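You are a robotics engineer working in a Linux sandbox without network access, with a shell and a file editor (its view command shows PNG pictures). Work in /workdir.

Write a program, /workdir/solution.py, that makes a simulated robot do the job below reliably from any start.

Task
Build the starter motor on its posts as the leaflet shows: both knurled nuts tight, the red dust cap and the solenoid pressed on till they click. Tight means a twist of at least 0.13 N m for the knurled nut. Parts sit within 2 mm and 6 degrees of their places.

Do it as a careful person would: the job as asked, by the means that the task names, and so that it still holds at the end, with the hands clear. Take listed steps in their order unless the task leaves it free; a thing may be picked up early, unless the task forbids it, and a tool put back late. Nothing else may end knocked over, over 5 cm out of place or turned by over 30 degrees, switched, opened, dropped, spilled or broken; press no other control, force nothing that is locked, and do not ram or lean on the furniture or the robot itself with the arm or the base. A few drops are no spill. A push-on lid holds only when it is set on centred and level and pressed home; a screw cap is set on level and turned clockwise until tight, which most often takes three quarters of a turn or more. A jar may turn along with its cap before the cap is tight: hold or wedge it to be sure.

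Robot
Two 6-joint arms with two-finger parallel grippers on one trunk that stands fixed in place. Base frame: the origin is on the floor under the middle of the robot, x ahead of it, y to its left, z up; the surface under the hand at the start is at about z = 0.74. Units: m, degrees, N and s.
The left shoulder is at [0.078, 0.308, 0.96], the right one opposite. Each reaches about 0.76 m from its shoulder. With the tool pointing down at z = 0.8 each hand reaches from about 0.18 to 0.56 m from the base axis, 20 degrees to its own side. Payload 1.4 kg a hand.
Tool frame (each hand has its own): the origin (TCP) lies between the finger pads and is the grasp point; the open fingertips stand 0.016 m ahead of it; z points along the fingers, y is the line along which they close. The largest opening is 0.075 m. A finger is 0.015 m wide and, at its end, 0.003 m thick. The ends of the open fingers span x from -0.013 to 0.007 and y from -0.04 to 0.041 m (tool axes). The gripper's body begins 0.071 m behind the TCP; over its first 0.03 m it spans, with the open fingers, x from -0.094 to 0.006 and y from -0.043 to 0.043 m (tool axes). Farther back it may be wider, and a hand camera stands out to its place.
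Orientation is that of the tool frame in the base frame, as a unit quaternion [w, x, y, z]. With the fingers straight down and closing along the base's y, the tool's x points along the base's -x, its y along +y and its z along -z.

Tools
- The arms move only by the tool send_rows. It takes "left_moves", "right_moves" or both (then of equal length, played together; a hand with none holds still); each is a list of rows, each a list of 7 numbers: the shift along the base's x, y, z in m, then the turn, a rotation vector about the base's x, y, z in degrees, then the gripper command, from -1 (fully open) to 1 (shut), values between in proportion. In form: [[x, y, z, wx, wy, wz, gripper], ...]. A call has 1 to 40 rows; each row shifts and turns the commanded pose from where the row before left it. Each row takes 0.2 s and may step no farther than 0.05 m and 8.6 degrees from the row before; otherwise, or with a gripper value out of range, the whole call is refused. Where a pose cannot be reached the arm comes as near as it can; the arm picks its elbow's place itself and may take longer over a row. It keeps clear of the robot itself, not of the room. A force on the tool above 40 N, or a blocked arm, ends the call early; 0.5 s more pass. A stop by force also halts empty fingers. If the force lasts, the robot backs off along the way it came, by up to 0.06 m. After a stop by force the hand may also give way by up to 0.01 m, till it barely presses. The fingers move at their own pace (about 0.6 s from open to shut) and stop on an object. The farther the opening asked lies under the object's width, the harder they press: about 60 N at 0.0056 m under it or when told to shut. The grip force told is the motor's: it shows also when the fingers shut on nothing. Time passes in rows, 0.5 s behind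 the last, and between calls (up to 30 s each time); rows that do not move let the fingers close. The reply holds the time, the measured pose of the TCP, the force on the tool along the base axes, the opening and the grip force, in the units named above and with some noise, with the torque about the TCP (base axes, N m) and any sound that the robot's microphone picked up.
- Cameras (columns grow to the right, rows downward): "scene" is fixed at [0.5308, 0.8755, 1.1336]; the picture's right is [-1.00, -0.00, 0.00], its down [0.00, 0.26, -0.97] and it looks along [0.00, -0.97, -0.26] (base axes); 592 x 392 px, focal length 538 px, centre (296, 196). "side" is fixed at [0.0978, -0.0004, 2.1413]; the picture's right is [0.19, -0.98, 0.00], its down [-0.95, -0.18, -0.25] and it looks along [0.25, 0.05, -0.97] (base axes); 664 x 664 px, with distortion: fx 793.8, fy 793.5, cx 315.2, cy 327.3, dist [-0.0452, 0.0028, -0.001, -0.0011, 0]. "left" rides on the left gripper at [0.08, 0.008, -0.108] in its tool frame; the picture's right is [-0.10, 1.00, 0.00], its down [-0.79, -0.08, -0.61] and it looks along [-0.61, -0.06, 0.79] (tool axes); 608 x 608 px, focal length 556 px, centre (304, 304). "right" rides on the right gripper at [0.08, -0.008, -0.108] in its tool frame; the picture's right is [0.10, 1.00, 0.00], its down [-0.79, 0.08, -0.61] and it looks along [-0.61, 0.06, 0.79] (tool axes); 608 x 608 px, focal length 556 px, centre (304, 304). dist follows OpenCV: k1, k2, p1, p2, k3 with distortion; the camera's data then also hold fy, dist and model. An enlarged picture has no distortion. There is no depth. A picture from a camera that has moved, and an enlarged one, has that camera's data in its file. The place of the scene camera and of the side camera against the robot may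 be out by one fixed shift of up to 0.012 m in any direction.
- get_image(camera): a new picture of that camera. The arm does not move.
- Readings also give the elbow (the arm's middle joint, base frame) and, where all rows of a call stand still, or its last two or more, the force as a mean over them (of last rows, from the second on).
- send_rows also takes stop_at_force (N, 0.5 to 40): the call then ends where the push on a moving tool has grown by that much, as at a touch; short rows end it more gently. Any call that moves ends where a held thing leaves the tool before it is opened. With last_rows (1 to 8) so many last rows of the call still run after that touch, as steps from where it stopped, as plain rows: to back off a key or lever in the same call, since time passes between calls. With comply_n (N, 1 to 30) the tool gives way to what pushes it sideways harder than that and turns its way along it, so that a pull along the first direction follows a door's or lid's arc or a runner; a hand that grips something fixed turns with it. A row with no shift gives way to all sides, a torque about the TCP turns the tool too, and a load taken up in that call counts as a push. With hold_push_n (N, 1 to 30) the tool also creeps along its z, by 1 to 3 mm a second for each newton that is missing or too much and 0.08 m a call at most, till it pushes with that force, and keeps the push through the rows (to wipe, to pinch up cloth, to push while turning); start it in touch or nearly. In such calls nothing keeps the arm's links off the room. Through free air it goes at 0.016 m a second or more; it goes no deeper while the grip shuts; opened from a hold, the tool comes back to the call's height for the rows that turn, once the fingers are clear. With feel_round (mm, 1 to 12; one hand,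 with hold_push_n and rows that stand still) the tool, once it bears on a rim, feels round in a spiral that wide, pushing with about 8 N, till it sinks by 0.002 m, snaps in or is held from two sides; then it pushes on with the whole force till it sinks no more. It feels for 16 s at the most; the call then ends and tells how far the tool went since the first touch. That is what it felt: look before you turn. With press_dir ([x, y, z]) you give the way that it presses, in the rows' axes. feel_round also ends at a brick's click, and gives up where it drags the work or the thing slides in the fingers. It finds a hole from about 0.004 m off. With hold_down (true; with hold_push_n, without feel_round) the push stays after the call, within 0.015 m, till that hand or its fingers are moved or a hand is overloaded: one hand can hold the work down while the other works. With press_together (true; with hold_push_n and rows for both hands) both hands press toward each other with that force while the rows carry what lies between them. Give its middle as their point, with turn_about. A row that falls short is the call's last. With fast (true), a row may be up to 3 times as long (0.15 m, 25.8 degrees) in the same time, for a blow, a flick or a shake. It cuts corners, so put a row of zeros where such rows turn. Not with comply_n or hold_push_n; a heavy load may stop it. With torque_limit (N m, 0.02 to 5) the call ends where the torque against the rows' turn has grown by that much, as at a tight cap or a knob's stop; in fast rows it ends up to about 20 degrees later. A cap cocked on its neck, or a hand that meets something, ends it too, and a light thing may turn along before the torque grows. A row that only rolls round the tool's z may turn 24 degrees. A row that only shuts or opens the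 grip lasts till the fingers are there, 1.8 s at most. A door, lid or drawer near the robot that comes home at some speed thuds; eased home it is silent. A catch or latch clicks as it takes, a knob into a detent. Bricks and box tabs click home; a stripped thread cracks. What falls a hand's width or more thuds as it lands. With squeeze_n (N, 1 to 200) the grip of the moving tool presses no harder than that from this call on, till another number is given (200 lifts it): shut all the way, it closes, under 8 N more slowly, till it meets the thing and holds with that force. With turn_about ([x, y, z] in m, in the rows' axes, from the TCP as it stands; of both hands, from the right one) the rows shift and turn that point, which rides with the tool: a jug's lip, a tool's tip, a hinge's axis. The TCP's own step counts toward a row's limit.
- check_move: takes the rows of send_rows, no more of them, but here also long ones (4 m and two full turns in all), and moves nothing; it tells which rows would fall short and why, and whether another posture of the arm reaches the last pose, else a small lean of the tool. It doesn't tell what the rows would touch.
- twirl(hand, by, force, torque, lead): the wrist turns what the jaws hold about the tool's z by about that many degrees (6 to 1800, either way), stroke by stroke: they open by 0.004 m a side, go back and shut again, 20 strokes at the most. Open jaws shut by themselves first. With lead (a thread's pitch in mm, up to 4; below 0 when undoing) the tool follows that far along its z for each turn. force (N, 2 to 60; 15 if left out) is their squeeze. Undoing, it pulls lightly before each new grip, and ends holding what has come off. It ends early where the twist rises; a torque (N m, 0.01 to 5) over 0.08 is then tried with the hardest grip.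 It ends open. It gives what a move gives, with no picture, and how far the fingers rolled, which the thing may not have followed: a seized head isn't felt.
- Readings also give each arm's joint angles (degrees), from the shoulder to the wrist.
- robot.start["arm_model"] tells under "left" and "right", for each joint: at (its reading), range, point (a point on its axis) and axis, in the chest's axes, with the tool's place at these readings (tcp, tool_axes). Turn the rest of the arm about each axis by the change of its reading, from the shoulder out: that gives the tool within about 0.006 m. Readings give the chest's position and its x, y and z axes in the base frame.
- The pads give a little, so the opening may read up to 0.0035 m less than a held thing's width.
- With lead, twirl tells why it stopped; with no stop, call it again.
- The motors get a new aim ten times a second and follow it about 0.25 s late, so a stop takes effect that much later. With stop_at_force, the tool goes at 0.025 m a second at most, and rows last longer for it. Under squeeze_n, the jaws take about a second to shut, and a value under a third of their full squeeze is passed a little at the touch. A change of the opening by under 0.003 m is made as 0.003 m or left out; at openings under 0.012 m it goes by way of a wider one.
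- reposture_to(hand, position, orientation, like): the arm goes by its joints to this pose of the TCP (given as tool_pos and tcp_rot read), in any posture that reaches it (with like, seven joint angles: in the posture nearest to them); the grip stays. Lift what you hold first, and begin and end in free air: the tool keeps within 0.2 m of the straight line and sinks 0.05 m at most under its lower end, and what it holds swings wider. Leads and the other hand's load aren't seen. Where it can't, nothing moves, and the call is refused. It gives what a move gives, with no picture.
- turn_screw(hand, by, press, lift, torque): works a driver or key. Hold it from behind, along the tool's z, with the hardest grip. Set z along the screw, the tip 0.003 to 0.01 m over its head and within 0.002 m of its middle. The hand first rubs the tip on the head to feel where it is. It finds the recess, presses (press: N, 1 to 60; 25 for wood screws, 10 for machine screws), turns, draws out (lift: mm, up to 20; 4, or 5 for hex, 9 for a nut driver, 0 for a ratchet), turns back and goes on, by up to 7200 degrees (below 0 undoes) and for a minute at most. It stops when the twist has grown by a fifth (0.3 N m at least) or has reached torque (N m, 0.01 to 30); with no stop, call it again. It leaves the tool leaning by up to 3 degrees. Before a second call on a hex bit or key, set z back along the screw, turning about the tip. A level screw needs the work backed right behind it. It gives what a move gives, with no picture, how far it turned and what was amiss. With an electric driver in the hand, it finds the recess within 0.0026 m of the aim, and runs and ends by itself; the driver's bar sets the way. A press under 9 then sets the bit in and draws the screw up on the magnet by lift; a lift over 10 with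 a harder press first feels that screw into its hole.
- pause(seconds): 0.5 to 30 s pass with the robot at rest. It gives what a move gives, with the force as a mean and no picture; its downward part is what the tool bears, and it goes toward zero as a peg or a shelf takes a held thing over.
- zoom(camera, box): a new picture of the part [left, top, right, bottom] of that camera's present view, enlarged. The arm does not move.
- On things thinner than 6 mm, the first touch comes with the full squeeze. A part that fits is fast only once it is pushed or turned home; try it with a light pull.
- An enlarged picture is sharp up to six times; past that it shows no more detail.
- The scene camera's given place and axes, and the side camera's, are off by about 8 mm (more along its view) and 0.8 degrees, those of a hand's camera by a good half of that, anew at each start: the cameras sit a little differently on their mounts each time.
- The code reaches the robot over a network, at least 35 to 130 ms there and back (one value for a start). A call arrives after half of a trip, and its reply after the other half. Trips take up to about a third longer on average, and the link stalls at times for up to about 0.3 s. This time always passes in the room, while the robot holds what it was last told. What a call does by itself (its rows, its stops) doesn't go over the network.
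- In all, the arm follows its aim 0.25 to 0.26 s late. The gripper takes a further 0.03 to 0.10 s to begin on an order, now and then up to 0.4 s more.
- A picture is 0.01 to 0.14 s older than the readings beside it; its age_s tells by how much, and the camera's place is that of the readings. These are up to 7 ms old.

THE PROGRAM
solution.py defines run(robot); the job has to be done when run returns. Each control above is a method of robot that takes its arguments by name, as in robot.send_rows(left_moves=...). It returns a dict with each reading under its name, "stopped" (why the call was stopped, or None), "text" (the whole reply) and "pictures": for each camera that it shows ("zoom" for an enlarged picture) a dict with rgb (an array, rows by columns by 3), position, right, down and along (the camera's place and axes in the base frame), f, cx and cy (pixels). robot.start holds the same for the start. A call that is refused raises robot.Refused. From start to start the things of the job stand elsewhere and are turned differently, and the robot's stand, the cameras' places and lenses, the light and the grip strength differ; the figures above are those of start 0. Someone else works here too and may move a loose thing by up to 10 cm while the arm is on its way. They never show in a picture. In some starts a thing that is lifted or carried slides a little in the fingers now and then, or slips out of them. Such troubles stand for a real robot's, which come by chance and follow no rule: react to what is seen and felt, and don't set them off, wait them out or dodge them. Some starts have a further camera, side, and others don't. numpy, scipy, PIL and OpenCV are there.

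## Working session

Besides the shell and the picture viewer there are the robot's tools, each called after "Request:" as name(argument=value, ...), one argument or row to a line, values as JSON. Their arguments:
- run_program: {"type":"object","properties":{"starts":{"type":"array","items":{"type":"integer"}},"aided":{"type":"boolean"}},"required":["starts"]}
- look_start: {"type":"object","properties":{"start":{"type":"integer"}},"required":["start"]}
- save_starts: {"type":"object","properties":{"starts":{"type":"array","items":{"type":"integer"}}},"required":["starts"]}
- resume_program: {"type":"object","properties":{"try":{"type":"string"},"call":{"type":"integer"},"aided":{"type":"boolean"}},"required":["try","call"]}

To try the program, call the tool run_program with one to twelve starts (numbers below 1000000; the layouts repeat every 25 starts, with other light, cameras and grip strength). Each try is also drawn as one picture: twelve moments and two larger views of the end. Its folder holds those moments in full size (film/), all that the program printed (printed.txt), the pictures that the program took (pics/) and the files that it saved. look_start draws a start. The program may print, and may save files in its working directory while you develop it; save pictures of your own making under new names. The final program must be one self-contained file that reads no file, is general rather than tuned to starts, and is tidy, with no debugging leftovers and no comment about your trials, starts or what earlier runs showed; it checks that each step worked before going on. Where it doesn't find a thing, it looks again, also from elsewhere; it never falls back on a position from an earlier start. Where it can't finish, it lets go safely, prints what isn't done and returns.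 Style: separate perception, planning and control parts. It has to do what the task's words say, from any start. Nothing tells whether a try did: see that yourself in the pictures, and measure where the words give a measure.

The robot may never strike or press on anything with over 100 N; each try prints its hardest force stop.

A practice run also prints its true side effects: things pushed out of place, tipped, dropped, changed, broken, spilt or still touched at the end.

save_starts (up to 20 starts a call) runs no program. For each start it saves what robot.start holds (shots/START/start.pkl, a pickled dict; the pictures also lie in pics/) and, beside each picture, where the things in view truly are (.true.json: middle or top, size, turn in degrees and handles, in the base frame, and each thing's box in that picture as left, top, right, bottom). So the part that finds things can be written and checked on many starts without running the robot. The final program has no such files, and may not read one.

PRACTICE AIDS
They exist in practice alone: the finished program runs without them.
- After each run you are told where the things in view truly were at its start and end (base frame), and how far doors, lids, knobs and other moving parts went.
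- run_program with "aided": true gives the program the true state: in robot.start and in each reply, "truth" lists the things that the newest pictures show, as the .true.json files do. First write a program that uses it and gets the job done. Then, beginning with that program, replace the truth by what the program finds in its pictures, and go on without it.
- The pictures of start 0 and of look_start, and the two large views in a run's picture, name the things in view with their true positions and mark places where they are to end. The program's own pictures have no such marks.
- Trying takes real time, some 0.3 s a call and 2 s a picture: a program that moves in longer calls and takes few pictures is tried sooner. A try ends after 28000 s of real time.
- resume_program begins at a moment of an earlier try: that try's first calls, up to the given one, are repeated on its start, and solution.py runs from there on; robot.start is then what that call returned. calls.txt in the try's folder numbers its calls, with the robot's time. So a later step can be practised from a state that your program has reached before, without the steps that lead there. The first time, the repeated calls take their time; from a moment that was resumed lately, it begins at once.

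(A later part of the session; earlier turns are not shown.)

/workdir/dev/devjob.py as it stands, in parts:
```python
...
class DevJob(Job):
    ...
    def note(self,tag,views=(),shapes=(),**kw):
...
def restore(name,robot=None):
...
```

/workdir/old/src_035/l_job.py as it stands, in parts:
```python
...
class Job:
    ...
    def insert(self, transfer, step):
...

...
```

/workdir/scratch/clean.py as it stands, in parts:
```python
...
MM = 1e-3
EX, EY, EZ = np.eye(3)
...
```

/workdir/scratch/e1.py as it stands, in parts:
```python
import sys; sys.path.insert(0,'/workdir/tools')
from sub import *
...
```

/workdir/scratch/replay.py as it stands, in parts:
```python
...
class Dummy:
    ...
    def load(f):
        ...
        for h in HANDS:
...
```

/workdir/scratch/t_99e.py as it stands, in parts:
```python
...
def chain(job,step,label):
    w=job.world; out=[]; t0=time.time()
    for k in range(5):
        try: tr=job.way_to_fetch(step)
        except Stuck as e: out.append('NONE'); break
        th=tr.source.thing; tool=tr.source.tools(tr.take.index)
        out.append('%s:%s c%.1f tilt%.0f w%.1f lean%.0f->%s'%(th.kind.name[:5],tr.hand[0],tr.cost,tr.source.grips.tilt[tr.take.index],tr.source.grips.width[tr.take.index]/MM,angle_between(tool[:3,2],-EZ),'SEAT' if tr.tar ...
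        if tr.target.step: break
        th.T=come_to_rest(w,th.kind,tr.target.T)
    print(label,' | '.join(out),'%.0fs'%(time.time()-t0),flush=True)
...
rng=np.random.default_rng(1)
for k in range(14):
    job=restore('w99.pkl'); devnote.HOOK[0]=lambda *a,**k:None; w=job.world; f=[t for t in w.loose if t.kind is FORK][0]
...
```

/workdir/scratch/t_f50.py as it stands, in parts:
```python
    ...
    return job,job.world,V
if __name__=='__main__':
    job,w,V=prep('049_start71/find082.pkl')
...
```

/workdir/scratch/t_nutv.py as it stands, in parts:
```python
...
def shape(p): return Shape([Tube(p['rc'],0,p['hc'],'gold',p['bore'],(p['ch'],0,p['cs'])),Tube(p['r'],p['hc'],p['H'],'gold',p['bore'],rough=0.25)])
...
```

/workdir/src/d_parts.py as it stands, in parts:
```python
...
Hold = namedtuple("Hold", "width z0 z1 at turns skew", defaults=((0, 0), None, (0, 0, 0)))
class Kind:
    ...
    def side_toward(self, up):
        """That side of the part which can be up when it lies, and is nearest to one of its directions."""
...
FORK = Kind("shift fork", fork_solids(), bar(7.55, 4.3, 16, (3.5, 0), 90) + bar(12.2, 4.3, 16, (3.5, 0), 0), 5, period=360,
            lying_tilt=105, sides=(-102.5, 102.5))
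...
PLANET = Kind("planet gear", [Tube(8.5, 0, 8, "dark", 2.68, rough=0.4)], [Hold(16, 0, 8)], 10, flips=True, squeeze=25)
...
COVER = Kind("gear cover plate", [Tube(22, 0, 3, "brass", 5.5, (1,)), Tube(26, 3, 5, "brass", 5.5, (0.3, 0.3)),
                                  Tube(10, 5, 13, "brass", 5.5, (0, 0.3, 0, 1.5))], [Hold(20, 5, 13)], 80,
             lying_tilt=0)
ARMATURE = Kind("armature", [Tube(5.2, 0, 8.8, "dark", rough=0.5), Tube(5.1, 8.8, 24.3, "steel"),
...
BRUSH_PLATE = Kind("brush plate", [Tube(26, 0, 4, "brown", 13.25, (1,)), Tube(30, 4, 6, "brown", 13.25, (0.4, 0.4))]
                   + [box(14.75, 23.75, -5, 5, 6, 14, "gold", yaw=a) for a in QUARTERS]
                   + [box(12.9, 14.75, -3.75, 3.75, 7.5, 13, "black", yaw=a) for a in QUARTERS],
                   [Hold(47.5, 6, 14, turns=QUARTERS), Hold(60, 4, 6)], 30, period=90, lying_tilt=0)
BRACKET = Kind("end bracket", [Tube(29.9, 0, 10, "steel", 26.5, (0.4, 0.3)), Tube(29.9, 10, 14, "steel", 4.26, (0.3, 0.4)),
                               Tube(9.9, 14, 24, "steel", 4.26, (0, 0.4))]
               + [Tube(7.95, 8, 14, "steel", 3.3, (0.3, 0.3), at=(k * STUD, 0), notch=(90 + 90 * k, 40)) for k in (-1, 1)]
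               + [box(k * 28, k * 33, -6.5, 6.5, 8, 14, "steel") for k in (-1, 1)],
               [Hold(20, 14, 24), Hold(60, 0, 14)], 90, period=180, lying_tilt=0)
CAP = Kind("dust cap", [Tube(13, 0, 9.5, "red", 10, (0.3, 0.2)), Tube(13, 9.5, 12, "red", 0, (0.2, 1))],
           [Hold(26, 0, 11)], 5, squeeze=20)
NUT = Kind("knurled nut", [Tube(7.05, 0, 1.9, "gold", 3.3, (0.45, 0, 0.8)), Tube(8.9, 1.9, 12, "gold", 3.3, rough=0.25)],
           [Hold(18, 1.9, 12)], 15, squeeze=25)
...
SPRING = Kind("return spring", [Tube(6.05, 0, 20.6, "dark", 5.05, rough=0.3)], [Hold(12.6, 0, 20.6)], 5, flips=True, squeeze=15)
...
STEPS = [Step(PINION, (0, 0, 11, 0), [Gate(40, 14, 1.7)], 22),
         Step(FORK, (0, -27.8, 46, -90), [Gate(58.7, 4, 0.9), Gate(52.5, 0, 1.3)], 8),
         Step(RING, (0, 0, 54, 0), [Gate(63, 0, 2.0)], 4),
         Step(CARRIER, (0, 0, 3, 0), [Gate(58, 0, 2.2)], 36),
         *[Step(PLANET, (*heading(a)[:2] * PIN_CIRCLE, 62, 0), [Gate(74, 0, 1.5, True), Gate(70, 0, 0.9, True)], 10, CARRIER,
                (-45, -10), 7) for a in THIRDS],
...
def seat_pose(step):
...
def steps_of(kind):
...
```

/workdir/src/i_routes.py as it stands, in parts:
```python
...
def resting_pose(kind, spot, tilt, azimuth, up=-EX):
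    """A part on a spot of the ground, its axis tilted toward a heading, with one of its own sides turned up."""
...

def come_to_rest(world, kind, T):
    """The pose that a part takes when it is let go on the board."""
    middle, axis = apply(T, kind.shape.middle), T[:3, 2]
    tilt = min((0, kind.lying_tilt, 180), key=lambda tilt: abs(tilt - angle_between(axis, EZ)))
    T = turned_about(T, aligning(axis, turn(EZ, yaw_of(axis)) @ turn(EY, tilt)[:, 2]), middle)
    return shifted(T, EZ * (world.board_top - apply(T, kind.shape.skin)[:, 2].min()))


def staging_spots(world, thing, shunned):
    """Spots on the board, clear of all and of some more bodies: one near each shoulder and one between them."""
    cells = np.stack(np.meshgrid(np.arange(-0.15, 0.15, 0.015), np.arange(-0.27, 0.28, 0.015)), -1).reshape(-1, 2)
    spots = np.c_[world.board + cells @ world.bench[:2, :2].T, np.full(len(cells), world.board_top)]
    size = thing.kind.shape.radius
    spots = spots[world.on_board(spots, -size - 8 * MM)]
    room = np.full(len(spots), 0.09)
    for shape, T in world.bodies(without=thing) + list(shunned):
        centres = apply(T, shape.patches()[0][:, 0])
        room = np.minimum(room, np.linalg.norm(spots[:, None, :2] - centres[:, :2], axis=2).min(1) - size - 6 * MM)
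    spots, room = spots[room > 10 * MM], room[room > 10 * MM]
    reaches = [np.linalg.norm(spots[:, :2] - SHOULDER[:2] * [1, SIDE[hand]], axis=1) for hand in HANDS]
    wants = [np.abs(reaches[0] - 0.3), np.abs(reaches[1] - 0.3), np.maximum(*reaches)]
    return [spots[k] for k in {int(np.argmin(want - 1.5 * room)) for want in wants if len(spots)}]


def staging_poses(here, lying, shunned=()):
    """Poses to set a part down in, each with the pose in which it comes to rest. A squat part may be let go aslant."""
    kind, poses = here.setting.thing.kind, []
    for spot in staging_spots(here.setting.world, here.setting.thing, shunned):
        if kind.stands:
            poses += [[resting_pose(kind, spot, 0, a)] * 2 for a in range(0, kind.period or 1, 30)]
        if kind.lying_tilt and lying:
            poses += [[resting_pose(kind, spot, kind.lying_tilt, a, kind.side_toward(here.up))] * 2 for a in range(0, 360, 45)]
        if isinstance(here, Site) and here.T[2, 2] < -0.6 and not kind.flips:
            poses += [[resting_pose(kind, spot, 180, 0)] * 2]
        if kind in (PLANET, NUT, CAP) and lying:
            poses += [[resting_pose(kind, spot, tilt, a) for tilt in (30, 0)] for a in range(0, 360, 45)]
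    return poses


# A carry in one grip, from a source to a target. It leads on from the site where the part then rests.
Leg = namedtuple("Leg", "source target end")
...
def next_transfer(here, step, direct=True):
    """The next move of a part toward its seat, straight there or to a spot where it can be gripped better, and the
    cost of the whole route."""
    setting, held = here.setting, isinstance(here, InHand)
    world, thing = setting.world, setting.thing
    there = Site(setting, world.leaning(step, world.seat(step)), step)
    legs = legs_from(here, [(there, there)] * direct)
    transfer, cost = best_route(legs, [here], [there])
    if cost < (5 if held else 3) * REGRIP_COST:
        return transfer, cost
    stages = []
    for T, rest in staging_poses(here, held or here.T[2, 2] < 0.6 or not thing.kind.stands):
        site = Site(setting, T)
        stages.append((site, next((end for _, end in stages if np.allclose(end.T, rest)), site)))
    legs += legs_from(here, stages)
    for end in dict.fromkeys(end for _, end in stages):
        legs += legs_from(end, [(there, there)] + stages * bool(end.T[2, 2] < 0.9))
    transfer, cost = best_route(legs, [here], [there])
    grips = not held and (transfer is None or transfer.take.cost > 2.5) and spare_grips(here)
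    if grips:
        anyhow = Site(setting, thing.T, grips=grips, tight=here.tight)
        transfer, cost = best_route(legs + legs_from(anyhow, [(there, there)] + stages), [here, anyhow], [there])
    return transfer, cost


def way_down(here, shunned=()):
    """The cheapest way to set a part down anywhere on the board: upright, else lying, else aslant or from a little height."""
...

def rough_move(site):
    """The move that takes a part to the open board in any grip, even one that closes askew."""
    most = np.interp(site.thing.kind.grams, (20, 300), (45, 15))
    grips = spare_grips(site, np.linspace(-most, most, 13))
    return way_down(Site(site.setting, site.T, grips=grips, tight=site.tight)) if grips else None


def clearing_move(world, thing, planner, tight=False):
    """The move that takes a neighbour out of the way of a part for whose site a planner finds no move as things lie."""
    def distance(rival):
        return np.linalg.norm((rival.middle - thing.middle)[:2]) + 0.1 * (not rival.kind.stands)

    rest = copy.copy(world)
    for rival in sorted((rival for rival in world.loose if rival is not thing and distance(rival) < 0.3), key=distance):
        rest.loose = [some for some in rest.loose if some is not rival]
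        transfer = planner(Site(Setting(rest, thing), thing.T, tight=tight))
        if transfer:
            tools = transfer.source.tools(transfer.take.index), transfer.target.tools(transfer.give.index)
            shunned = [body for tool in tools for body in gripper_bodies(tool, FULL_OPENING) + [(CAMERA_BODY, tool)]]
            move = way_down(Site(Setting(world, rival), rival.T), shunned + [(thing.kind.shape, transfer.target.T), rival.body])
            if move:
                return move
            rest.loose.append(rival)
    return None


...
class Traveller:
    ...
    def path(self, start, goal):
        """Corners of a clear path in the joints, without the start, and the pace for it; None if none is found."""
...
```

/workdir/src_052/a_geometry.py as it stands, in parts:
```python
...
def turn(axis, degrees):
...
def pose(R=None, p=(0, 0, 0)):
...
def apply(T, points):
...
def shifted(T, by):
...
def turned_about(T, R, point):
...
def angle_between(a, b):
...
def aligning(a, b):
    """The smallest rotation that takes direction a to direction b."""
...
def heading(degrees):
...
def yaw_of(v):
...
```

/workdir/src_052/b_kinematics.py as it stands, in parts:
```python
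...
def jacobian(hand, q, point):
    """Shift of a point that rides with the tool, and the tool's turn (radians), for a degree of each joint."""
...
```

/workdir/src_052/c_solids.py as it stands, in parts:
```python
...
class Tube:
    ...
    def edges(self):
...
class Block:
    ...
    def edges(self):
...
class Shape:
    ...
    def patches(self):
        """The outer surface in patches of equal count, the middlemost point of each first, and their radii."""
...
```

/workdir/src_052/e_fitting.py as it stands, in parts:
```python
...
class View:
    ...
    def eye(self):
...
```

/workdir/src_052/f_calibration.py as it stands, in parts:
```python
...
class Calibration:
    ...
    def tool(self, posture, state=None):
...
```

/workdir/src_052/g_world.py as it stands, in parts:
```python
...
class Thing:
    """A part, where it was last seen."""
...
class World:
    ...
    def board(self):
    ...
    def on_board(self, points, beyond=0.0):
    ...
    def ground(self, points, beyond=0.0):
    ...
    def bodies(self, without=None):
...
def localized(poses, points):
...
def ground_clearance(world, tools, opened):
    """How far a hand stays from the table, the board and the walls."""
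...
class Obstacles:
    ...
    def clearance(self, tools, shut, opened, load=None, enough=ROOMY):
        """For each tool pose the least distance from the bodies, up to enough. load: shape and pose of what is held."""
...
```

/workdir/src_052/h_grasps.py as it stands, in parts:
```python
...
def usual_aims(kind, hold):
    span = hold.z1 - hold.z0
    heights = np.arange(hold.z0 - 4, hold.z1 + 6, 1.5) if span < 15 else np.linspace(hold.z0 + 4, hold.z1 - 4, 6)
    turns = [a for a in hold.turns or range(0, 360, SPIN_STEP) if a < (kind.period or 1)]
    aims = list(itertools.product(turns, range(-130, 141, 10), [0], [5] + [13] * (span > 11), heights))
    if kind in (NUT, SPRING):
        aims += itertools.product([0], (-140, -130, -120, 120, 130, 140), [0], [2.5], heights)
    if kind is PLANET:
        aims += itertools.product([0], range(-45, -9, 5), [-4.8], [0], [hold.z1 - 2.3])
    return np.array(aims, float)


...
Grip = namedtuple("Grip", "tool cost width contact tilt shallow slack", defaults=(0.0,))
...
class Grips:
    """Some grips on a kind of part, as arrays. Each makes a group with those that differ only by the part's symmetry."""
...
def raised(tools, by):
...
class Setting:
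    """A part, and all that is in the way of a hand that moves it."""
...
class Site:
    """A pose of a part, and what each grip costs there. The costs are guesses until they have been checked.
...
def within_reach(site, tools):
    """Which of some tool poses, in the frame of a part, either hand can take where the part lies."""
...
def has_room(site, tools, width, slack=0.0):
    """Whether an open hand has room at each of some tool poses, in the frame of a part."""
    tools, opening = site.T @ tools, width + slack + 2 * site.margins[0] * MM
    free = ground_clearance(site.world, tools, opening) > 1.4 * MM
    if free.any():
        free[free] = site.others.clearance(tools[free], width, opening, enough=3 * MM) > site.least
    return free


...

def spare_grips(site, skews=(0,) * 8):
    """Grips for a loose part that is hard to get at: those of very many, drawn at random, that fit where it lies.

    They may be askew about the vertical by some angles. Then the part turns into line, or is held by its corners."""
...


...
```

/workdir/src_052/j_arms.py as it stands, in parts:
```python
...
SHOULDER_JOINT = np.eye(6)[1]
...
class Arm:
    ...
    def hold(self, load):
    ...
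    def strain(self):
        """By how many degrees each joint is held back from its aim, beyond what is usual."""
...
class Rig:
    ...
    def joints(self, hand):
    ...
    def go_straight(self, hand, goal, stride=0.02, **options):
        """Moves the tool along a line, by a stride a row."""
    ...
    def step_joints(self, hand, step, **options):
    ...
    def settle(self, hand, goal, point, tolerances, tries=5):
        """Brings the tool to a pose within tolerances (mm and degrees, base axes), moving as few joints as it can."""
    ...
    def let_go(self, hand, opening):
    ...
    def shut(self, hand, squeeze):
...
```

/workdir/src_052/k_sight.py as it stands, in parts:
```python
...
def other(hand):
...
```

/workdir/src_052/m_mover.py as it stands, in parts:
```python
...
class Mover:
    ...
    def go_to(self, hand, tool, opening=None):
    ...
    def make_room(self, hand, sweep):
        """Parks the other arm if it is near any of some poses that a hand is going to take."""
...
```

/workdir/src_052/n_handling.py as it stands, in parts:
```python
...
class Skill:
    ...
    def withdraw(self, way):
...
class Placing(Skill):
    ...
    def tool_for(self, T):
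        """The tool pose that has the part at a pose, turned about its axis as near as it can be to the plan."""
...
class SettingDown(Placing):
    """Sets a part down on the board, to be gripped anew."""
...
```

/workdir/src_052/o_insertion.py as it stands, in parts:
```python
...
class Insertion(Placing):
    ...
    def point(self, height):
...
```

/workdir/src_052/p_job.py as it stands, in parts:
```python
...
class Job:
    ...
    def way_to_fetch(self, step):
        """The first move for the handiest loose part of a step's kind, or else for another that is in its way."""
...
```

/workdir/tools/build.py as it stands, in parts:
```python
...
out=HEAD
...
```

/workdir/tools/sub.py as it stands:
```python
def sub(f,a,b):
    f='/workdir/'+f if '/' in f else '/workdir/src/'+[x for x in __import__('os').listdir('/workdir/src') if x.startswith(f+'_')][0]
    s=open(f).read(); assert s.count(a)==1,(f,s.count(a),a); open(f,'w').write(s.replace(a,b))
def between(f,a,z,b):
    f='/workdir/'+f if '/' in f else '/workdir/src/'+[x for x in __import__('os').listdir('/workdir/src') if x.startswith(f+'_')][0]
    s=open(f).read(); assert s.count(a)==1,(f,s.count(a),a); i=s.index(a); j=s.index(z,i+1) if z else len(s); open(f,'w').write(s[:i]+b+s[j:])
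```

```bash
cd /workdir; diff -r src src_052 | grep -v pycache | head -70; cmp solution.py solution_052.py && echo "solution.py = 052"; sed -n 150,190p src/c_solids.py; pgrep -fa python3 | head
```

```text
diff -r src/d_parts.py src_052/d_parts.py
61c61
<     """A kind of part. period is the turn after which it looks the same (0: any); flips: the same upside down.
---
>     """A kind of part. period is the turn after which it looks the same (0: any); flips: the same upside down."""
63,65c63
<     sides are the headings about its axis that can be up when it lies, if it isn't round."""
< 
<     def __init__(self, name, solids, holds, grams, period=0, flips=False, squeeze=40, stands=True, lying_tilt=90, sides=()):
---
>     def __init__(self, name, solids, holds, grams, period=0, flips=False, squeeze=40, stands=True, lying_tilt=90):
68c66
<         self.stands, self.lying_tilt, self.sides = stands, lying_tilt, sides
---
>         self.stands, self.lying_tilt = stands, lying_tilt
71,74d68
<     def side_toward(self, up):
<         """That side of the part which can be up when it lies, and is nearest to one of its directions."""
<         return max(map(heading, self.sides), key=lambda side: side @ up, default=up)
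< 
99c93
<             lying_tilt=105, sides=(-102.5, 102.5))
---
>             lying_tilt=0)
diff -r src/i_routes.py src_052/i_routes.py
48c48
<             poses += [[resting_pose(kind, spot, kind.lying_tilt, a, kind.side_toward(here.up))] * 2 for a in range(0, 360, 45)]
---
>             poses += [[resting_pose(kind, spot, kind.lying_tilt, a, here.up)] * 2 for a in range(0, 360, 45)]
diff -r src/l_survey.py src_052/l_survey.py
99c99
<     ways = [turn(EZ, a) @ turn(EY, tilt) for tilt in ([0] if kind.flips else [0, 195 if kind is FORK else 180]) for a in turns]
---
>     ways = [turn(EZ, a) @ turn(EY, tilt) for tilt in ([0] if kind.flips else [0, 180]) for a in turns]
101,102c101
<         turns = range(0, 180 if kind.flips else 360, 10 if kind.height > 50 * MM else 20)
<         ways += [turn(EZ, a) @ turn(EY, kind.lying_tilt) @ turn(EZ, 180 - side) for a in turns for side in kind.sides or [180]]
---
>         ways += [turn(EZ, a) @ turn(EY, kind.lying_tilt) for a in range(0, 180 if kind.flips else 360, 10 if kind.height > 50 * MM else 20)]
diff -r src/mm_scout.py src_052/mm_scout.py
29,31d28
<         occluders = self.world.motor() + [(HOLDERS, self.world.bench)]
<         occluders += [thing.body for thing in self.world.loose if np.linalg.norm(thing.middle - point) > thing.kind.shape.girth]
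<         points = point + np.vstack([np.zeros(3), *(heading(a) * radius / 3 for a in QUARTERS)])
35c32
<             if not self.mover.look_from(hand, points, distances, preference, occluders):
---
>             if not self.mover.look_from(hand, point[None], distances, preference, self.world.motor()):
solution.py = 052
class Shape:
    """A rigid body of tubes and blocks, less a slot: its edges as a camera sees them, ray hits, distances."""

    def __init__(self, solids, slot=None):
        self.solids, self.slot = solids, slot and Shape([slot])
        tubes = [s for s in solids if isinstance(s, Tube)]
        blocks = [s for s in solids if isinstance(s, Block)]
        self.walls = [s for s in tubes if s.outline]
        self.cores = np.array([c for s in tubes for c in s.cores()]).reshape(-1, 6)
        most = max([len(s.planes) for s in blocks], default=1)
        self.planes = np.array([np.resize(s.planes, (most, 4)) for s in blocks]).reshape(-1, most, 4)
        self.paints = [s.paint for s in tubes for _ in s.cores()] + [s.paint for s in blocks]
        self.skin = np.vstack([p for s in solids for p in s.surface()])
        self.middle = (self.skin.min(0) + self.skin.max(0)) / 2
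        self.radius = np.linalg.norm(self.skin - self.middle, axis=1).max() + MM
        self.girth = np.hypot(self.skin[:, 0], self.skin[:, 1]).max()
        self.ends = self.skin[:, 2].min(), self.skin[:, 2].max()

    @functools.lru_cache(64)
    def patches(self):
        """The outer surface in patches of equal count, the middlemost point of each first, and their radii."""
        groups = [self.skin[np.abs(self.distance(self.skin)) < 0.5 * MM]]
        while len(groups[0]) > PATCH_POINTS:
            groups = [half for g in groups for half in np.array_split(g[np.argsort(g[:, np.ptp(g, axis=0).argmax()])], 2)]
        points = np.array([np.resize(g[np.argsort(np.linalg.norm(g - g.mean(0), axis=1))], (PATCH_POINTS, 3)) for g in groups])
        return points, np.linalg.norm(points - points[:, :1], axis=2).max(1)

    @functools.lru_cache(64)
    def hulls(self):
        """For each solid the corners of its convex hull."""
        clouds = [np.vstack(list(s.surface())) for s in self.solids if not isinstance(s, Label)]
        return [cloud[ConvexHull(cloud).vertices] for cloud in clouds]

    @functools.lru_cache(64)
    def bulk(self, nearest=-np.inf, farthest=0.0, count=200):
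        """Points spread evenly through the shape, or through a layer between two distances (mm) from it."""
        room = (farthest + 1) * MM
        points = np.random.default_rng(0).uniform(self.skin.min(0) - room, self.skin.max(0) + room, (8000, 3))
        distance = self.distance(points) / MM
        return points[(distance > nearest) & (distance < farthest)][:count]
```

```bash
cd /workdir; cat > scratch/e2.py <<'E'
import sys; sys.path.insert(0,'/workdir/tools')
from sub import *
between('i','def staging_poses(','# A carry in one grip','''def falls(kind, up):
    """The ways to let go of a part, which has a direction up, so that it falls upright: the tilt that it is let go at,
    the side of it that is up then, and its height over the board."""
    if kind in (PLANET, NUT, CAP):
        return [(30, -EX, 0)]
    if kind in (FORK, COVER, BRUSH_PLATE, BRACKET) and up[2] < -0.45:
        return [(70, EX, 15 * MM)]
    return [(40, kind.side_toward(up), 0)] * (kind is FORK)


def staging_poses(here, lying, shunned=()):
    """Poses to set a part down in, each with the pose in which it comes to rest."""
    kind, poses = here.setting.thing.kind, []
    for spot in staging_spots(here.setting.world, here.setting.thing, shunned):
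        if kind.stands:
            poses += [[resting_pose(kind, spot, 0, a)] * 2 for a in range(0, kind.period or 1, 30)]
        if kind.lying_tilt and lying:
            poses += [[resting_pose(kind, spot, kind.lying_tilt, a, kind.side_toward(here.up))] * 2 for a in range(0, 360, 45)]
        if isinstance(here, Site) and here.T[2, 2] < -0.6 and not kind.flips:
            poses += [[resting_pose(kind, spot, 180, 0)] * 2]
        for tilt, side, height in falls(kind, here.up) * lying:
            poses += [[resting_pose(kind, spot + EZ * height, tilt, a + yaw_of(side) - 180, side), resting_pose(kind, spot, 0, a % (kind.period or 1))]
                      for a in range(0, 360, 30 if kind.period else 45)]
    return poses


''')
sub('i','''held or here.T[2, 2] < 0.6 or not thing.kind.stands):''','''bool(held or here.T[2, 2] < 0.6 or not thing.kind.stands)):''')
sub('d','''[Hold(20, 5, 13)], 80,
             lying_tilt=0)''','''[Hold(20, 5, 13), Hold(52, 3, 5)],
             80, lying_tilt=0)''')
sub('h','''def spare_grips(site, skews=(0,) * 8):''','''def pinched(points):
    """How wide some points (n, m, 3) in the tool frame are between the pads, their middle, and how far the two places
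    that the pads meet are from facing each other."""
    x, y, z = points.transpose(2, 0, 1)
    between = (z < 16 * MM) & (x < 5.4 * MM) & (x > np.maximum(0.9 * z - 19.8 * MM, -12 * MM))
    ends = [np.where(between, side * y, -np.inf).max(1) for side in (1, -1)]
    met = [between & (side * y > end[:, None] - 0.8 * MM) for side, end in zip((1, -1), ends)]
    high, low = ((points * some[..., None]).sum(1) / np.maximum(some.sum(1), 1)[:, None] for some in met)
    return np.maximum(ends[0] + ends[1], 0), (high + low) / 2, np.hypot(*(high - low).T[::2])


def pinches(site, count=60000):
    """Grips that take a light part by whatever of it comes between the fingertips, and hold though they miss a little."""
    kind, rng, grips = site.thing.kind, np.random.default_rng(0), []
    skin = kind.shape.patches()[0].reshape(-1, 3)
    tools = np.tile(np.eye(4), (count, 1, 1))
    tools[:, :3, :3] = Rotation.random(count, rng).as_matrix()
    tools[:, :3, 3] = rng.choice(skin, count) - tools[:, :3, 2] * 14 * MM
    tools = tools[within_reach(site, tools)][:6000]
    for some in np.array_split(tools, len(tools) // 300 + 1):
        points = localized(some, skin)
        widths, middles, skews = pinched(points)
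        changes = np.ptp([pinched(points + miss * 1.2 * MM)[0] for miss in (EX, -EX, EZ, -EZ)], axis=0)
        some = raised(some, some[:, :3, 1] * middles[:, 1:2])
        costs = 1 + changes / (2 * MM) + 3 * skews / np.maximum(widths, MM)
        rows = np.flatnonzero((widths > 3 * MM) & (changes < 2.5 * MM) & (skews < 0.35 * widths + MM) & (middles[:, 2] > 0))
        for k in rows[has_room(site, some[rows], widths[rows], 2 * MM)]:
            grips.append(Grip(some[k], costs[k], widths[k] + 2 * MM, kind.height / 2, 90, False, 4 * MM))
    return sorted(grips, key=lambda grip: grip.cost)[:60]


def spare_grips(site, skews=(0,) * 8):''')
sub('h','''    tools, opening = site.T @ tools, width + slack + 2 * site.margins[0] * MM
    free = ground_clearance(site.world, tools, opening) > 1.4 * MM
    if free.any():
        free[free] = site.others.clearance(tools[free], width, opening, enough=3 * MM) > site.least''','''    tools, shut = site.T @ tools, np.broadcast_to(width, len(tools))
    opening = shut + slack + 2 * site.margins[0] * MM
    free = ground_clearance(site.world, tools, opening) > 1.4 * MM
    if free.any():
        free[free] = site.others.clearance(tools[free], shut[free], opening[free], enough=3 * MM) > site.least''')
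E
python3 scratch/e2.py; cd scratch; cat > t_99f.py <<'E'
from t_f50 import *
job=restore('w99.pkl'); devnote.HOOK[0]=lambda *a,**k:None; w=job.world; f=[t for t in w.loose if t.kind is FORK][0]
print(FORK.shape.skin.shape,FORK.shape.patches()[0].shape)
for tight in (False,True):
    t0=time.time(); s=Site(Setting(w,f),f.T,tight=tight); g=pinches(s); print(tight,len(g),'%.1fs'%(time.time()-t0))
    for x in g[:6]: T=f.T@x.tool; print('  cost %.2f w %.1f'%(x.cost,x.width/MM),'tip in part',(apply(x.tool,EZ*0.014)/MM).round(),'z',T[:3,2].round(2),'y',T[:3,1].round(2))
    if g:
        tr=way_down(Site(s.setting,s.T,grips=Grips(FORK,g),tight=tight)); print(tr and (tr.cost,tr.hand,tr.take,tr.target.T[2,:3],tr.source.grips.listed[tr.take.index].cost),'%.1fs'%(time.time()-t0))
E
python3 t_99f.py
```

```text
(273, 3) (16, 24, 3)
False 0 0.9s
True 1 0.3s
  cost 2.61 w 16.6 tip in part [-26. -14.   4.] z [ 0.75  0.17 -0.64] y [-0.29  0.95 -0.08]
(np.float64(5.125955862668491), 'left', Access(cost=np.float64(1.817634821146018), index=np.int64(0), lift=np.float64(0.0), opening=np.float64(0.024624126706722003), way=array([-0.  ,  0.  ,  0.04]), carry=array([-0.  ,  0.  ,  0.03])), array([-0.21, -0.94, -0.26]), np.float64(2.612556377842499)) 0.7s
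```

```bash
cd /workdir; cat > scratch/e3.py <<'E'
import sys; sys.path.insert(0,'/workdir/tools')
from sub import *
between('h','def pinches(','def spare_grips(','''def pinches(site, count=12000):
    """Grips that take a light part by whatever of it comes between the fingertips, and hold though they miss a little."""
    kind, rng, grips = site.thing.kind, np.random.default_rng(0), []
    skin = np.vstack([kind.shape.skin, kind.shape.edges()[:, :3]])
    skin = skin[np.unique(np.round(skin / MM), axis=0, return_index=True)[1]]
    tools = np.array([pose(R, kind.shape.middle - R[:, 2] * 14 * MM) for R in Rotation.random(count, rng).as_matrix()])
    rows = within_reach(site, tools)
    tools = tools[np.resize(rows, count if len(rows) else 0)]
    tools = raised(tools, rng.choice(skin, len(tools)) - kind.shape.middle + rng.normal(0, 2 * MM, (len(tools), 3)))
    for some in np.array_split(tools, 40):
        points = localized(some, skin)
        widths, middles, skews = pinched(points)
        changes = np.ptp([pinched(points + miss * 1.2 * MM)[0] for miss in (EX, -EX, EZ, -EZ)], axis=0)
        some = raised(some, some[:, :3, 1] * middles[:, 1:2])
        costs = 1 + changes / (2 * MM) + 3 * skews / np.maximum(widths, MM)
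        rows = np.flatnonzero((widths > 3 * MM) & (changes < 3 * MM) & (skews < 0.35 * widths + MM) & (middles[:, 2] > 0))
        for k in rows[has_room(site, some[rows], widths[rows], 2 * MM)]:
            grips.append(Grip(some[k], costs[k], widths[k] + 2 * MM, kind.height / 2, 90, False, 4 * MM))
    return grips and Grips(kind, sorted(grips, key=lambda grip: grip.cost)[:60])


''')
between('i','def rough_move(','def clearing_move(','''def rough_move(site):
    """The move that takes a part to the open board in any grip, even one that closes askew or only pinches it."""
    def move(grips):
        return way_down(Site(site.setting, site.T, grips=grips, tight=site.tight)) if grips else None

    grams = site.thing.kind.grams
    most = np.interp(grams, (20, 300), (45, 15))
    return move(spare_grips(site, np.linspace(-most, most, 13))) or move(grams < 20 and pinches(site))


''')
E
python3 scratch/e3.py; cd scratch; cat > t_99f.py <<'E'
from t_f50 import *
job=restore('w99.pkl'); devnote.HOOK[0]=lambda *a,**k:None; w=job.world; f=[t for t in w.loose if t.kind is FORK][0]
for k in (FORK,NUT,PLANET,CAP,SPRING): print(k.name,k.shape.skin.shape,k.shape.edges().shape)
for tight in (False,True):
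    t0=time.time(); s=Site(Setting(w,f),f.T,tight=tight); g=pinches(s); print(tight,g and g.groups,'%.1fs'%(time.time()-t0))
    for x in (g.listed[:6] if g else []): T=f.T@x.tool; print('  cost %.2f w %.1f'%(x.cost,x.width/MM),'tip in part',(apply(x.tool,EZ*0.014)/MM).round(),'z',T[:3,2].round(2),'y',T[:3,1].round(2))
    if g:
        tr=way_down(Site(s.setting,s.T,grips=g,tight=tight)); print(tr and (tr.cost,tr.hand,tr.take,tr.target.T[2,:3],tr.source.grips.listed[tr.take.index].cost),'%.1fs'%(time.time()-t0))
E
python3 t_99f.py; sed -i 's/range(14)/range(6)/; s/for k in range(5):/for k in range(3):/' t_99e.py; timeout 500 python3 t_99e.py
```

```text
shift fork (273, 3) (298, 13)
knurled nut (154, 3) (296, 13)
planet gear (124, 3) (144, 13)
dust cap (270, 3) (540, 13)
return spring (144, 3) (136, 13)
False 3 2.0s
  cost 2.02 w 7.9 tip in part [-31. -16.   0.] z [ 0.59  0.63 -0.5 ] y [-0.79  0.31 -0.54]
  cost 2.60 w 17.2 tip in part [-25. -15.   3.] z [ 0.75  0.17 -0.64] y [-0.26  0.96 -0.05]
  cost 2.96 w 17.2 tip in part [-25. -14.   2.] z [ 0.75  0.17 -0.64] y [-0.26  0.96 -0.05]
(np.float64(6.007443199704015), 'left', Access(cost=np.float64(2.7607176277499166), index=np.int64(1), lift=np.float64(0.0), opening=np.float64(0.02718226700065749), way=array([-0.  ,  0.  ,  0.03]), carry=array([-0.  ,  0.  ,  0.03])), array([-0.21, -0.94, -0.26]), np.float64(2.603352155403344)) 2.5s
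True 4 1.3s
  cost 2.02 w 7.9 tip in part [-31. -16.   0.] z [ 0.59  0.63 -0.5 ] y [-0.79  0.31 -0.54]
  cost 2.60 w 17.2 tip in part [-25. -15.   3.] z [ 0.75  0.17 -0.64] y [-0.26  0.96 -0.05]
  cost 2.96 w 17.2 tip in part [-25. -14.   2.] z [ 0.75  0.17 -0.64] y [-0.26  0.96 -0.05]
  cost 3.23 w 9.3 tip in part [-32. -15.   2.] z [ 0.65  0.08 -0.76] y [ 0.65 -0.57  0.5 ]
(np.float64(5.057204436318105), 'left', Access(cost=np.float64(1.8104788643640053), index=np.int64(1), lift=np.float64(0.0), opening=np.float64(0.02518226700065749), way=array([-0.  ,  0.  ,  0.03]), carry=array([-0.  ,  0.  ,  0.03])), array([-0.21, -0.94, -0.26]), np.float64(2.603352155403344)) 1.7s
as is shift:l c6.0 tilt90 w17.2 lean50->t105 | shift:r c6.2 tilt-77 w28.0 lean30->t105 | shift:l c3.4 tilt96 w7.5 lean15->t40 67s
[509. 315. 739.] up[ 0.34  0.   -0.94] shift:l c2.2 tilt-160 w12.2 lean0->t180 | shift:r c2.8 tilt-130 w12.2 lean50->t70 | shift:r c2.1 tilt95 w12.2 lean10->t35 91s
[620. -64. 751.] up[-0.21  0.94 -0.26] shift:l c3.3 tilt90 w7.0 lean48->t105 | shift:r c3.7 tilt-49 w7.5 lean57->t40 | shift:r c2.8 tilt40 w12.2 lean40->SEAT 35s
[ 489. -256.  751.] up[ 0.34  0.   -0.94] shift:r c4.0 tilt143 w12.2 lean17->t70 | shift:l c2.0 tilt81 w12.2 lean24->t20 | shift:r c3.1 tilt-10 w12.2 lean10->SEAT 76s
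[673. 323. 739.] up[-0.21 -0.94 -0.26] shift:l c6.7 tilt153 w28.0 lean49->t105 | shift:l c3.4 tilt96 w7.5 lean15->t40 | shift:r c2.8 tilt40 w12.2 lean40->SEAT 19s
[386. 329. 739.] up[-0. -0. -1.] shift:l c3.4 tilt180 w25.8 lean0->t180 | shift:r c3.7 tilt-132 w12.2 lean48->t70 | shift:r c2.1 tilt95 w12.2 lean10->t35 117s
[ 491. -306.  751.] up[-0.21 -0.94 -0.26] shift:r c3.8 tilt-49 w7.5 lean57->t40 | shift:r c2.8 tilt40 w12.2 lean40->SEAT 6s
```

```bash
cd /workdir; cat > scratch/e4.py <<'E'
import sys; sys.path.insert(0,'/workdir/tools')
from sub import *
between('i','def come_to_rest(','def staging_spots(','''def come_to_rest(world, kind, T):
    """The pose that a part takes when it is let go on the board, and tips over its lowest point."""
    skin, axis = apply(T, kind.shape.skin), T[:3, 2]
    now = angle_between(axis, EZ)
    tilt = 0 if kind.stands and now < 78 else min((kind.lying_tilt, 180), key=lambda tilt: abs(tilt - now))
    T = turned_about(T, aligning(axis, turn(EZ, yaw_of(axis)) @ turn(EY, tilt)[:, 2]), skin[skin[:, 2].argmin()])
    return shifted(T, EZ * (world.board_top - apply(T, kind.shape.skin)[:, 2].min()))


''')
sub('h','''    if kind is PLANET:
        aims += itertools.product([0], range(-45''','''    if kind is FORK and hold.width < 10:
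        aims += itertools.product(turns, [k * tilt for k in (-1, 1) for tilt in range(60, 121, 10)], [0], [2], heights)
    if kind is PLANET:
        aims += itertools.product([0], range(-45''')
E
python3 scratch/e4.py; cd scratch; cat > t_flip.py <<'E'
from t_f50 import *
def chain(job,step,label):
    w=job.world; out=[]; t0=time.time()
    for k in range(4):
        try: tr=job.way_to_fetch(step)
        except Stuck as e: out.append('NONE'); break
        th=tr.source.thing; tool=tr.source.tools(tr.take.index)
        out.append('%s:%s c%.1f tilt%.0f w%.1f lean%.0f->%s'%(th.kind.name[:5],tr.hand[0],tr.cost,tr.source.grips.tilt[tr.take.index],tr.source.grips.width[tr.take.index]/MM,angle_between(tool[:3,2],-EZ),'SEAT' if tr.target.step else 't%.0f'%angle_between(tr.target.T[:3,2],EZ)))
        if tr.target.step: break
        th.T=come_to_rest(w,th.kind,tr.target.T)
    print(label,' | '.join(out),'%.0fs'%(time.time()-t0),flush=True)
def fresh(kind):
    job=restore('w99.pkl'); devnote.HOOK[0]=lambda *a,**k:None; w=job.world; step=steps_of(kind)[0]
    for s in STEPS[1:STEPS.index(step)]:
        w.built.append(Thing(s.kind,seat_pose(s))); w.loose.remove(next(t for t in w.loose if t.kind is s.kind))
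    return job,w,step,next(t for t in w.loose if t.kind is kind)
if __name__=='__main__':
  rng=np.random.default_rng(int(sys.argv[1]))
  for name in sys.argv[2:]:
    kind=globals()[name.split(':')[0]]; job,w,step,f=fresh(kind)
    if name=='FORK': chain(job,step,'as is'); continue
    while 1:
        p=np.r_[rng.uniform(0.33,0.66),rng.uniform(-0.35,0.35),0]; p[2]=w.ground(p); r=kind.shape.radius
        if w.on_board(p,r)==w.on_board(p,-r) and all(np.linalg.norm((apply(T,s.patches()[0][:,0])-p)[:,:2],axis=1).min()>r+0.012 for s,T in w.bodies(without=f)): break
    az=rng.uniform(0,360)
    f.T=resting_pose(FORK,p,105,az,heading(rng.choice(FORK.sides))) if name.endswith('side') else resting_pose(kind,p,rng.choice([180,200]) if kind is FORK else 180,az)
    chain(job,step,'%s %s'%(name,(p/MM).round()))
E
(timeout 550 python3 t_flip.py 1 FORK FORK:side FORK:side FORK:side FORK:up FORK:up FORK:side > o1.txt &
timeout 550 python3 t_flip.py 2 COVER:up BRACKET:up BRUSH_PLATE:up COVER:up BRACKET:up BRUSH_PLATE:up > o2.txt; wait); cat o1.txt o2.txt
```

```text
as is shift:l c6.0 tilt90 w17.2 lean50->t105 | shift:l c4.2 tilt124 w7.5 lean22->t105 | shift:l c3.6 tilt90 w7.5 lean19->t40 | shift:r c2.8 tilt40 w12.2 lean40->SEAT 37s
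FORK:side [499. 315. 739.] shift:l c3.6 tilt90 w7.5 lean19->t40 | shift:r c3.0 tilt-10 w12.2 lean10->SEAT 3s
FORK:side [603. -64. 751.] shift:l c3.4 tilt90 w7.2 lean54->t105 | shift:r c4.3 tilt-64 w7.5 lean43->t40 | shift:r c2.8 tilt40 w12.2 lean40->SEAT 45s
FORK:side [ 480. -256.  751.] shift:r c3.7 tilt-49 w7.5 lean57->t40 | shift:r c2.8 tilt40 w12.2 lean40->SEAT 6s
FORK:up [654. 323. 739.] shift:l c5.7 tilt90 w11.2 lean38->t180 | shift:r c2.8 tilt-130 w12.2 lean50->t70 | shift:r c3.1 tilt-10 w12.2 lean10->SEAT 22s
FORK:up [383. 329. 739.] shift:l c3.4 tilt180 w25.8 lean0->t180 | shift:r c3.7 tilt-132 w12.2 lean48->t70 | shift:r c3.1 tilt-10 w12.2 lean10->SEAT 35s
FORK:side [612. 253. 739.] shift:l c5.0 tilt124 w7.5 lean22->t105 | shift:l c3.6 tilt90 w7.5 lean19->t40 | shift:r c2.8 tilt40 w12.2 lean40->SEAT 12s
COVER:up [ 416. -141.  751.] gear :l c5.2 tilt-120 w52.0 lean60->t70 | gear :l c2.2 tilt50 w20.0 lean50->SEAT 2s
BRACKET:up [ 570. -218.  751.] end b:r c2.6 tilt-130 w60.0 lean50->t70 | end b:l c1.4 tilt50 w20.0 lean50->SEAT 7s
BRUSH_PLATE:up [421. 110. 751.] brush:r c3.8 tilt-130 w60.0 lean50->t70 | brush:r c1.7 tilt30 w47.5 lean30->SEAT 2s
COVER:up [539. 327. 739.] gear :l c3.2 tilt-130 w52.0 lean50->t180 | gear :l c5.2 tilt-120 w52.0 lean60->t70 | gear :l c2.2 tilt50 w20.0 lean50->SEAT 3s
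BRACKET:up [ 459. -219.  751.] end b:r c2.4 tilt140 w60.0 lean40->t70 | end b:r c1.3 tilt50 w20.0 lean50->SEAT 8s
BRUSH_PLATE:up [499. 274. 739.] brush:l c3.8 tilt-130 w60.0 lean50->t70 | brush:r c1.7 tilt30 w47.5 lean30->SEAT 2s
```

```bash
cd /workdir; cat > scratch/e5.py <<'E'
import sys; sys.path.insert(0,'/workdir/tools')
from sub import *
between('n','''class SettingDown(Placing):''',None,'''class SettingDown(Placing):
    """Sets a part down on the board, to be gripped anew."""

    def touch_down(self, goal):
        rig, hand = self.rig, self.hand
        rig.go_straight(hand, raised(goal, -EZ * 2 * MM), 0.004, rest=1)
        sink = jacobian(hand, rig.joints(hand), apply(goal, self.load.middle))[2, 1]
        for _ in range(5):
            before = self.tool[2, 3]
            rig.step_joints(hand, SHOULDER_JOINT * 3 * MM / -sink, rest=1)
            note("set", over=(self.tool[2, 3] - goal[2, 3]) / MM, strain=self.arm.strain)
            if before - self.tool[2, 3] < MM and self.arm.strain[1] > 0.25:
                break

    def run(self):
        rig, hand, give, kind = self.rig, self.hand, self.give, self.load.kind
        goal = self.tool_for(self.site.T)
        above = raised(goal, EZ * self.site.headroom)
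        self.mover.make_room(hand, [goal, raised(above, give.carry)])
        self.mover.go_to(hand, raised(above, give.carry))
        self.arm.exit = [above[:3, 3], self.tool[:3, 3]]
        rig.go_straight(hand, above, 0.012, rest=2, free=True)
        rig.settle(hand, above, self.load.middle, (4, 4, 3, 1.5, 1.5, 5), 2)
        if apply(self.site.T, kind.shape.skin)[:, 2].min() < self.world.board_top + 10 * MM:
            self.touch_down(goal)
        else:
            rig.go_straight(hand, goal, 0.004, rest=1)
        rest = come_to_rest(self.world, kind, self.tool @ self.load.T)
        self.let_go(give.opening)
        self.world.loose.append(Thing(kind, rest))
        self.withdraw(give.way)
''')
E
python3 scratch/e5.py; cat dev/stub.py; cat dev/devjob.py; tail -5 runs/052_start99/calls.txt; grep -n "zoom\|get_image" runs/052_start99/calls.txt | wc -l; ls runs/052_start99 runs/051_start89 | head -40
```

```text
import sys
sys.path.insert(0, '/workdir/dev')
from devjob import drive
def run(robot):
    drive(robot)
"""The job with notes and overlay pictures, for practice runs."""
import sys,os,time,pickle,traceback
for p in ('src','dev','tools'): sys.path.insert(0,'/workdir/'+p)
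from p_job import *
import devnote
from montage import montage
np.set_printoptions(precision=2,suppress=True,linewidth=200)
LOG=open('notes.txt','w')
def devlog(*w): print(*w,file=LOG,flush=True)
def draw(v,items,occ):
    im=(255*(v.rgb[:,:,::-1]/255.)**.75).astype(np.uint8).copy()
    for (sh,T),col in zip(items,((0,255,0),(255,0,255),(0,255,255))):
        P=seen_edges(sh,T,v,occ+[b for b in items if b[0] is not sh],most=1500)[0]
        for u in v.project(apply(T,P)): cv2.circle(im,(int((u[0]-.5)*16),int((u[1]-.5)*16)),10,col,-1,cv2.LINE_AA,4)
    return im
class DevJob(Job):
    count=0
    def __init__(self,robot):
        super().__init__(robot); devnote.HOOK[0]=self.note
    def note(self,tag,views=(),shapes=(),**kw):
        self.count+=1; out=[]
        for k,x in kw.items():
            if k=='fit': out.append('score %s n %s'%(x.scores,x.counts.astype(int)))
            elif k in('moved','miss','sd'): out.append('%s %s'%(k,np.r_[x[:3]/MM,np.degrees(x[3:])]))
            else: out.append('%s %s'%(k,x))
        devlog('%3d %.1f'%(self.count,self.rig.reply['t']),tag,*out)
        if views:
            os.makedirs('n',exist_ok=True)
            ims=[draw(v,[(sh,Ts[i]) for sh,Ts in shapes],[]) for i,v in enumerate(views)]
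            cv2.imwrite('n/%03d_%s.jpg'%(self.count,tag.replace(' ','_')),np.hstack(ims),[1,88])
            dump(self,'n/%03d.pkl'%self.count,views=list(views),shapes=[Ts for _,Ts in shapes])
BYNAME={k.name:k for k in KINDS}; BYNAME['starter armature']=ARMATURE
import copyreg
def kind_named(n): return BYNAME[n]
copyreg.pickle(Kind,lambda k:(kind_named,(k.name,)))
def unpack_view(d,jpg):
    v=View.__new__(View); v.__dict__=d; v.rgb=cv2.imdecode(jpg,1); v.paint_maps={}; v.hands=[]; v.__dict__.setdefault('balance',None); return v
copyreg.pickle(View,lambda v:(unpack_view,({k:x for k,x in v.__dict__.items() if k not in('rgb','store','paint_maps','hands')},cv2.imencode('.jpg',np.ascontiguousarray(v.rgb),[1,96,cv2.IMWRITE_JPEG_SAMPLING_FACTOR,cv2.IMWRITE_JPEG_SAMPLING_FACTOR_444])[1])))
def dump(job,name,**more):
    w=job.world; sh=w._shape; w._shape=(-1,None)
    pickle.dump(dict(world=w,arms=job.rig.arms,cal=job.calibration.__dict__,lenses={h:View(np.zeros((8,8,3),np.uint8),v.f,v.centre,v.camera) for h,v in job.sight.lenses.items()},reply={k:v for k,v in job.rig.reply.items() if k!='pictures'},count=job.count,
        balances=job.sight.balances,table=job.scout.table,last_seen=job.last_seen,nuts_tight=job.nuts_tight,**more),open(name,'wb')); w._shape=sh
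def restore(name,robot=None):
    d=pickle.load(open(name,'rb')); job=DevJob.__new__(DevJob); job.robot=robot; job.count=d['count']
    for v in d['lenses'].values(): v.rgb=np.zeros((608,608,3),np.uint8); v.size=np.array([608,608])
    job.calibration=Calibration.__new__(Calibration); job.calibration.__dict__=d['cal']; job.calibration.adopt(job.calibration.state)
    job.rig=Rig.__new__(Rig); job.rig.__dict__.update(robot=robot,calibration=job.calibration,reply=d['reply'],arms=d['arms'],heard='')
    job.world=d['world']; job.sight=Sight.__new__(Sight); job.sight.__dict__.update(robot=robot,rig=job.rig,calibration=job.calibration,lenses=d['lenses'],world=job.world,balances=d.get('balances',{}))
    job.mover=Mover(job.rig,job.calibration,job.world); devnote.HOOK[0]=job.note; job.scout=Scout(job); job.scout.table=d.get('table'); job.last_seen=d.get('last_seen',{}); job.nuts_tight=d.get('nuts_tight',False)
    for k,x in World(np.eye(4)).__dict__.items(): job.world.__dict__.setdefault(k,x)
    for v in d.get('views',()): v.hands=job.sight.hands(v.posture.hand)
    job.saved=d; job.seat_sights=itertools.cycle(globals().get("SEAT_SIGHTS",())); return job
class Counting:
    """wraps the robot, counts calls"""
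    def __init__(s,robot,n=0): s._r=robot; s.start=robot.start; s.Refused=robot.Refused; s.n=n; s.real=0; s.log=[]; s.job=None
    def __getattr__(s,k):
        f=getattr(s._r,k)
        def g(**kw):
            t=time.time(); r=f(**kw); s.n+=1; s.real+=time.time()-t; s.last=r
            s.log.append(dict(n=s.n,real=time.time()-t,call=k,kw=kw,reply={a:b for a,b in r.items() if a not in('pictures','truth')},postures=s.job and {h:a.posture for h,a in s.job.rig.arms.items()},aims=s.job and {h:(a.aim.copy(),a.way.copy()) for h,a in s.job.rig.arms.items()}))
            return r
        return g
def drive(robot,state=None,last=18,patch=None):
    """state: None (from the start) or a pkl to restore"""
    import resource
    t0=time.time(); robot=Counting(robot)
    if state:
        job=restore(state,robot); robot.n=job.saved['call']; job.rig.take_reply(robot.start)
        for h in HANDS: job.rig.resync(h)
    else: job=DevJob(robot)
    robot.job=job
    def stamp(tag):
        dump(job,f'{tag}.pkl',call=robot.n); devlog('STEP',tag,'call',robot.n,'t %.0f real %.0f in calls %.0f cpu %.0f MB %d'%(job.rig.reply['t'],time.time()-t0,robot.real,time.process_time(),resource.getrusage(0).ru_maxrss//1000))
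    class Enough(Exception): pass
    def build(step):
        i=len(job.world.built); stamp(f's{i}')
        if i>=last: raise Enough
        Job.build(job,step)
    def tighten(): stamp('nuts'); Job.tighten(job)
    def find(kinds,area):
        V=job.scout.views; before=list(job.world.loose); ok=Scout.find(job.scout,kinds,area); loose=job.world.loose; job.world.loose=before
        dump(job,'find%03d.pkl'%job.count,views=V,kinds=kinds,area=area); job.world.loose=loose
        devlog('FOUND',', '.join('%s %.2f %s t%.0f'%(t.kind.name,t.score,(t.middle/MM).round().astype(int),angle_between(t.T[:3,2],EZ)) for t in loose if t not in before)); return ok
    job.build,job.tighten,job.scout.find=build,tighten,find
    try:
        if patch: patch(job)
        try:
            if not state: job.prepare()
            job.assemble(); devlog('DONE')
        except Stuck as trouble: devlog('GAVE UP',trouble,job.left_to_do()[:1]); dump(job,'crash.pkl',call=robot.n)
        job.stand_clear()
    except Enough: pass
    except Exception:
        devlog('CRASH',traceback.format_exc()); dump(job,'crash.pkl',call=robot.n)
    stamp('end'); pickle.dump(robot.log,open('log.pkl','wb'))
import glob,json
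def views_of_run(run,cal):
    """all hand-camera pictures of a run (not resumed) with poses by a calibration"""
    d='/workdir/runs/'+run; L=pickle.load(open(d+'/log.pkl','rb')); files=[f for f in sorted(glob.glob(d+'/pics/*.png')) if '/000_' not in f]; out=[]; last=None
    for e in L:
        if e['call'] in('get_image','zoom'):
            f=files.pop(0); j=json.load(open(f[:-4]+'.json')); h=e['kw']['camera']
            if h not in HANDS: continue
            p=e.get('postures',{}).get(h) or Posture(h,joint_reading(last,h),0)
            v=View(cv2.imread(f)[:,:,::-1].copy(),j['f'],(j['cx'],j['cy']),cal.camera(p)); v.posture=p; v.width=last[h+'_width']; v.file=f; out.append(v)
        elif 'left_width' in e['reply']: last=e['reply']
    return out
411 879.4 s send_rows
412 879.5 s zoom
413 881.9 s send_rows
414 882.0 s zoom
415 889.2 s send_rows
178
runs/051_start89:
calls.txt
end.pkl
film
film.png
find060.pkl
log.pkl
n
notes.txt
pics
printed.txt
s0.pkl
s1.pkl
s2.pkl
s3.pkl
s4.pkl
s5.pkl
s6.pkl
s7.pkl
solution.py

runs/052_start99:
calls.txt
film
film.png
pics
printed.txt
solution.py
```

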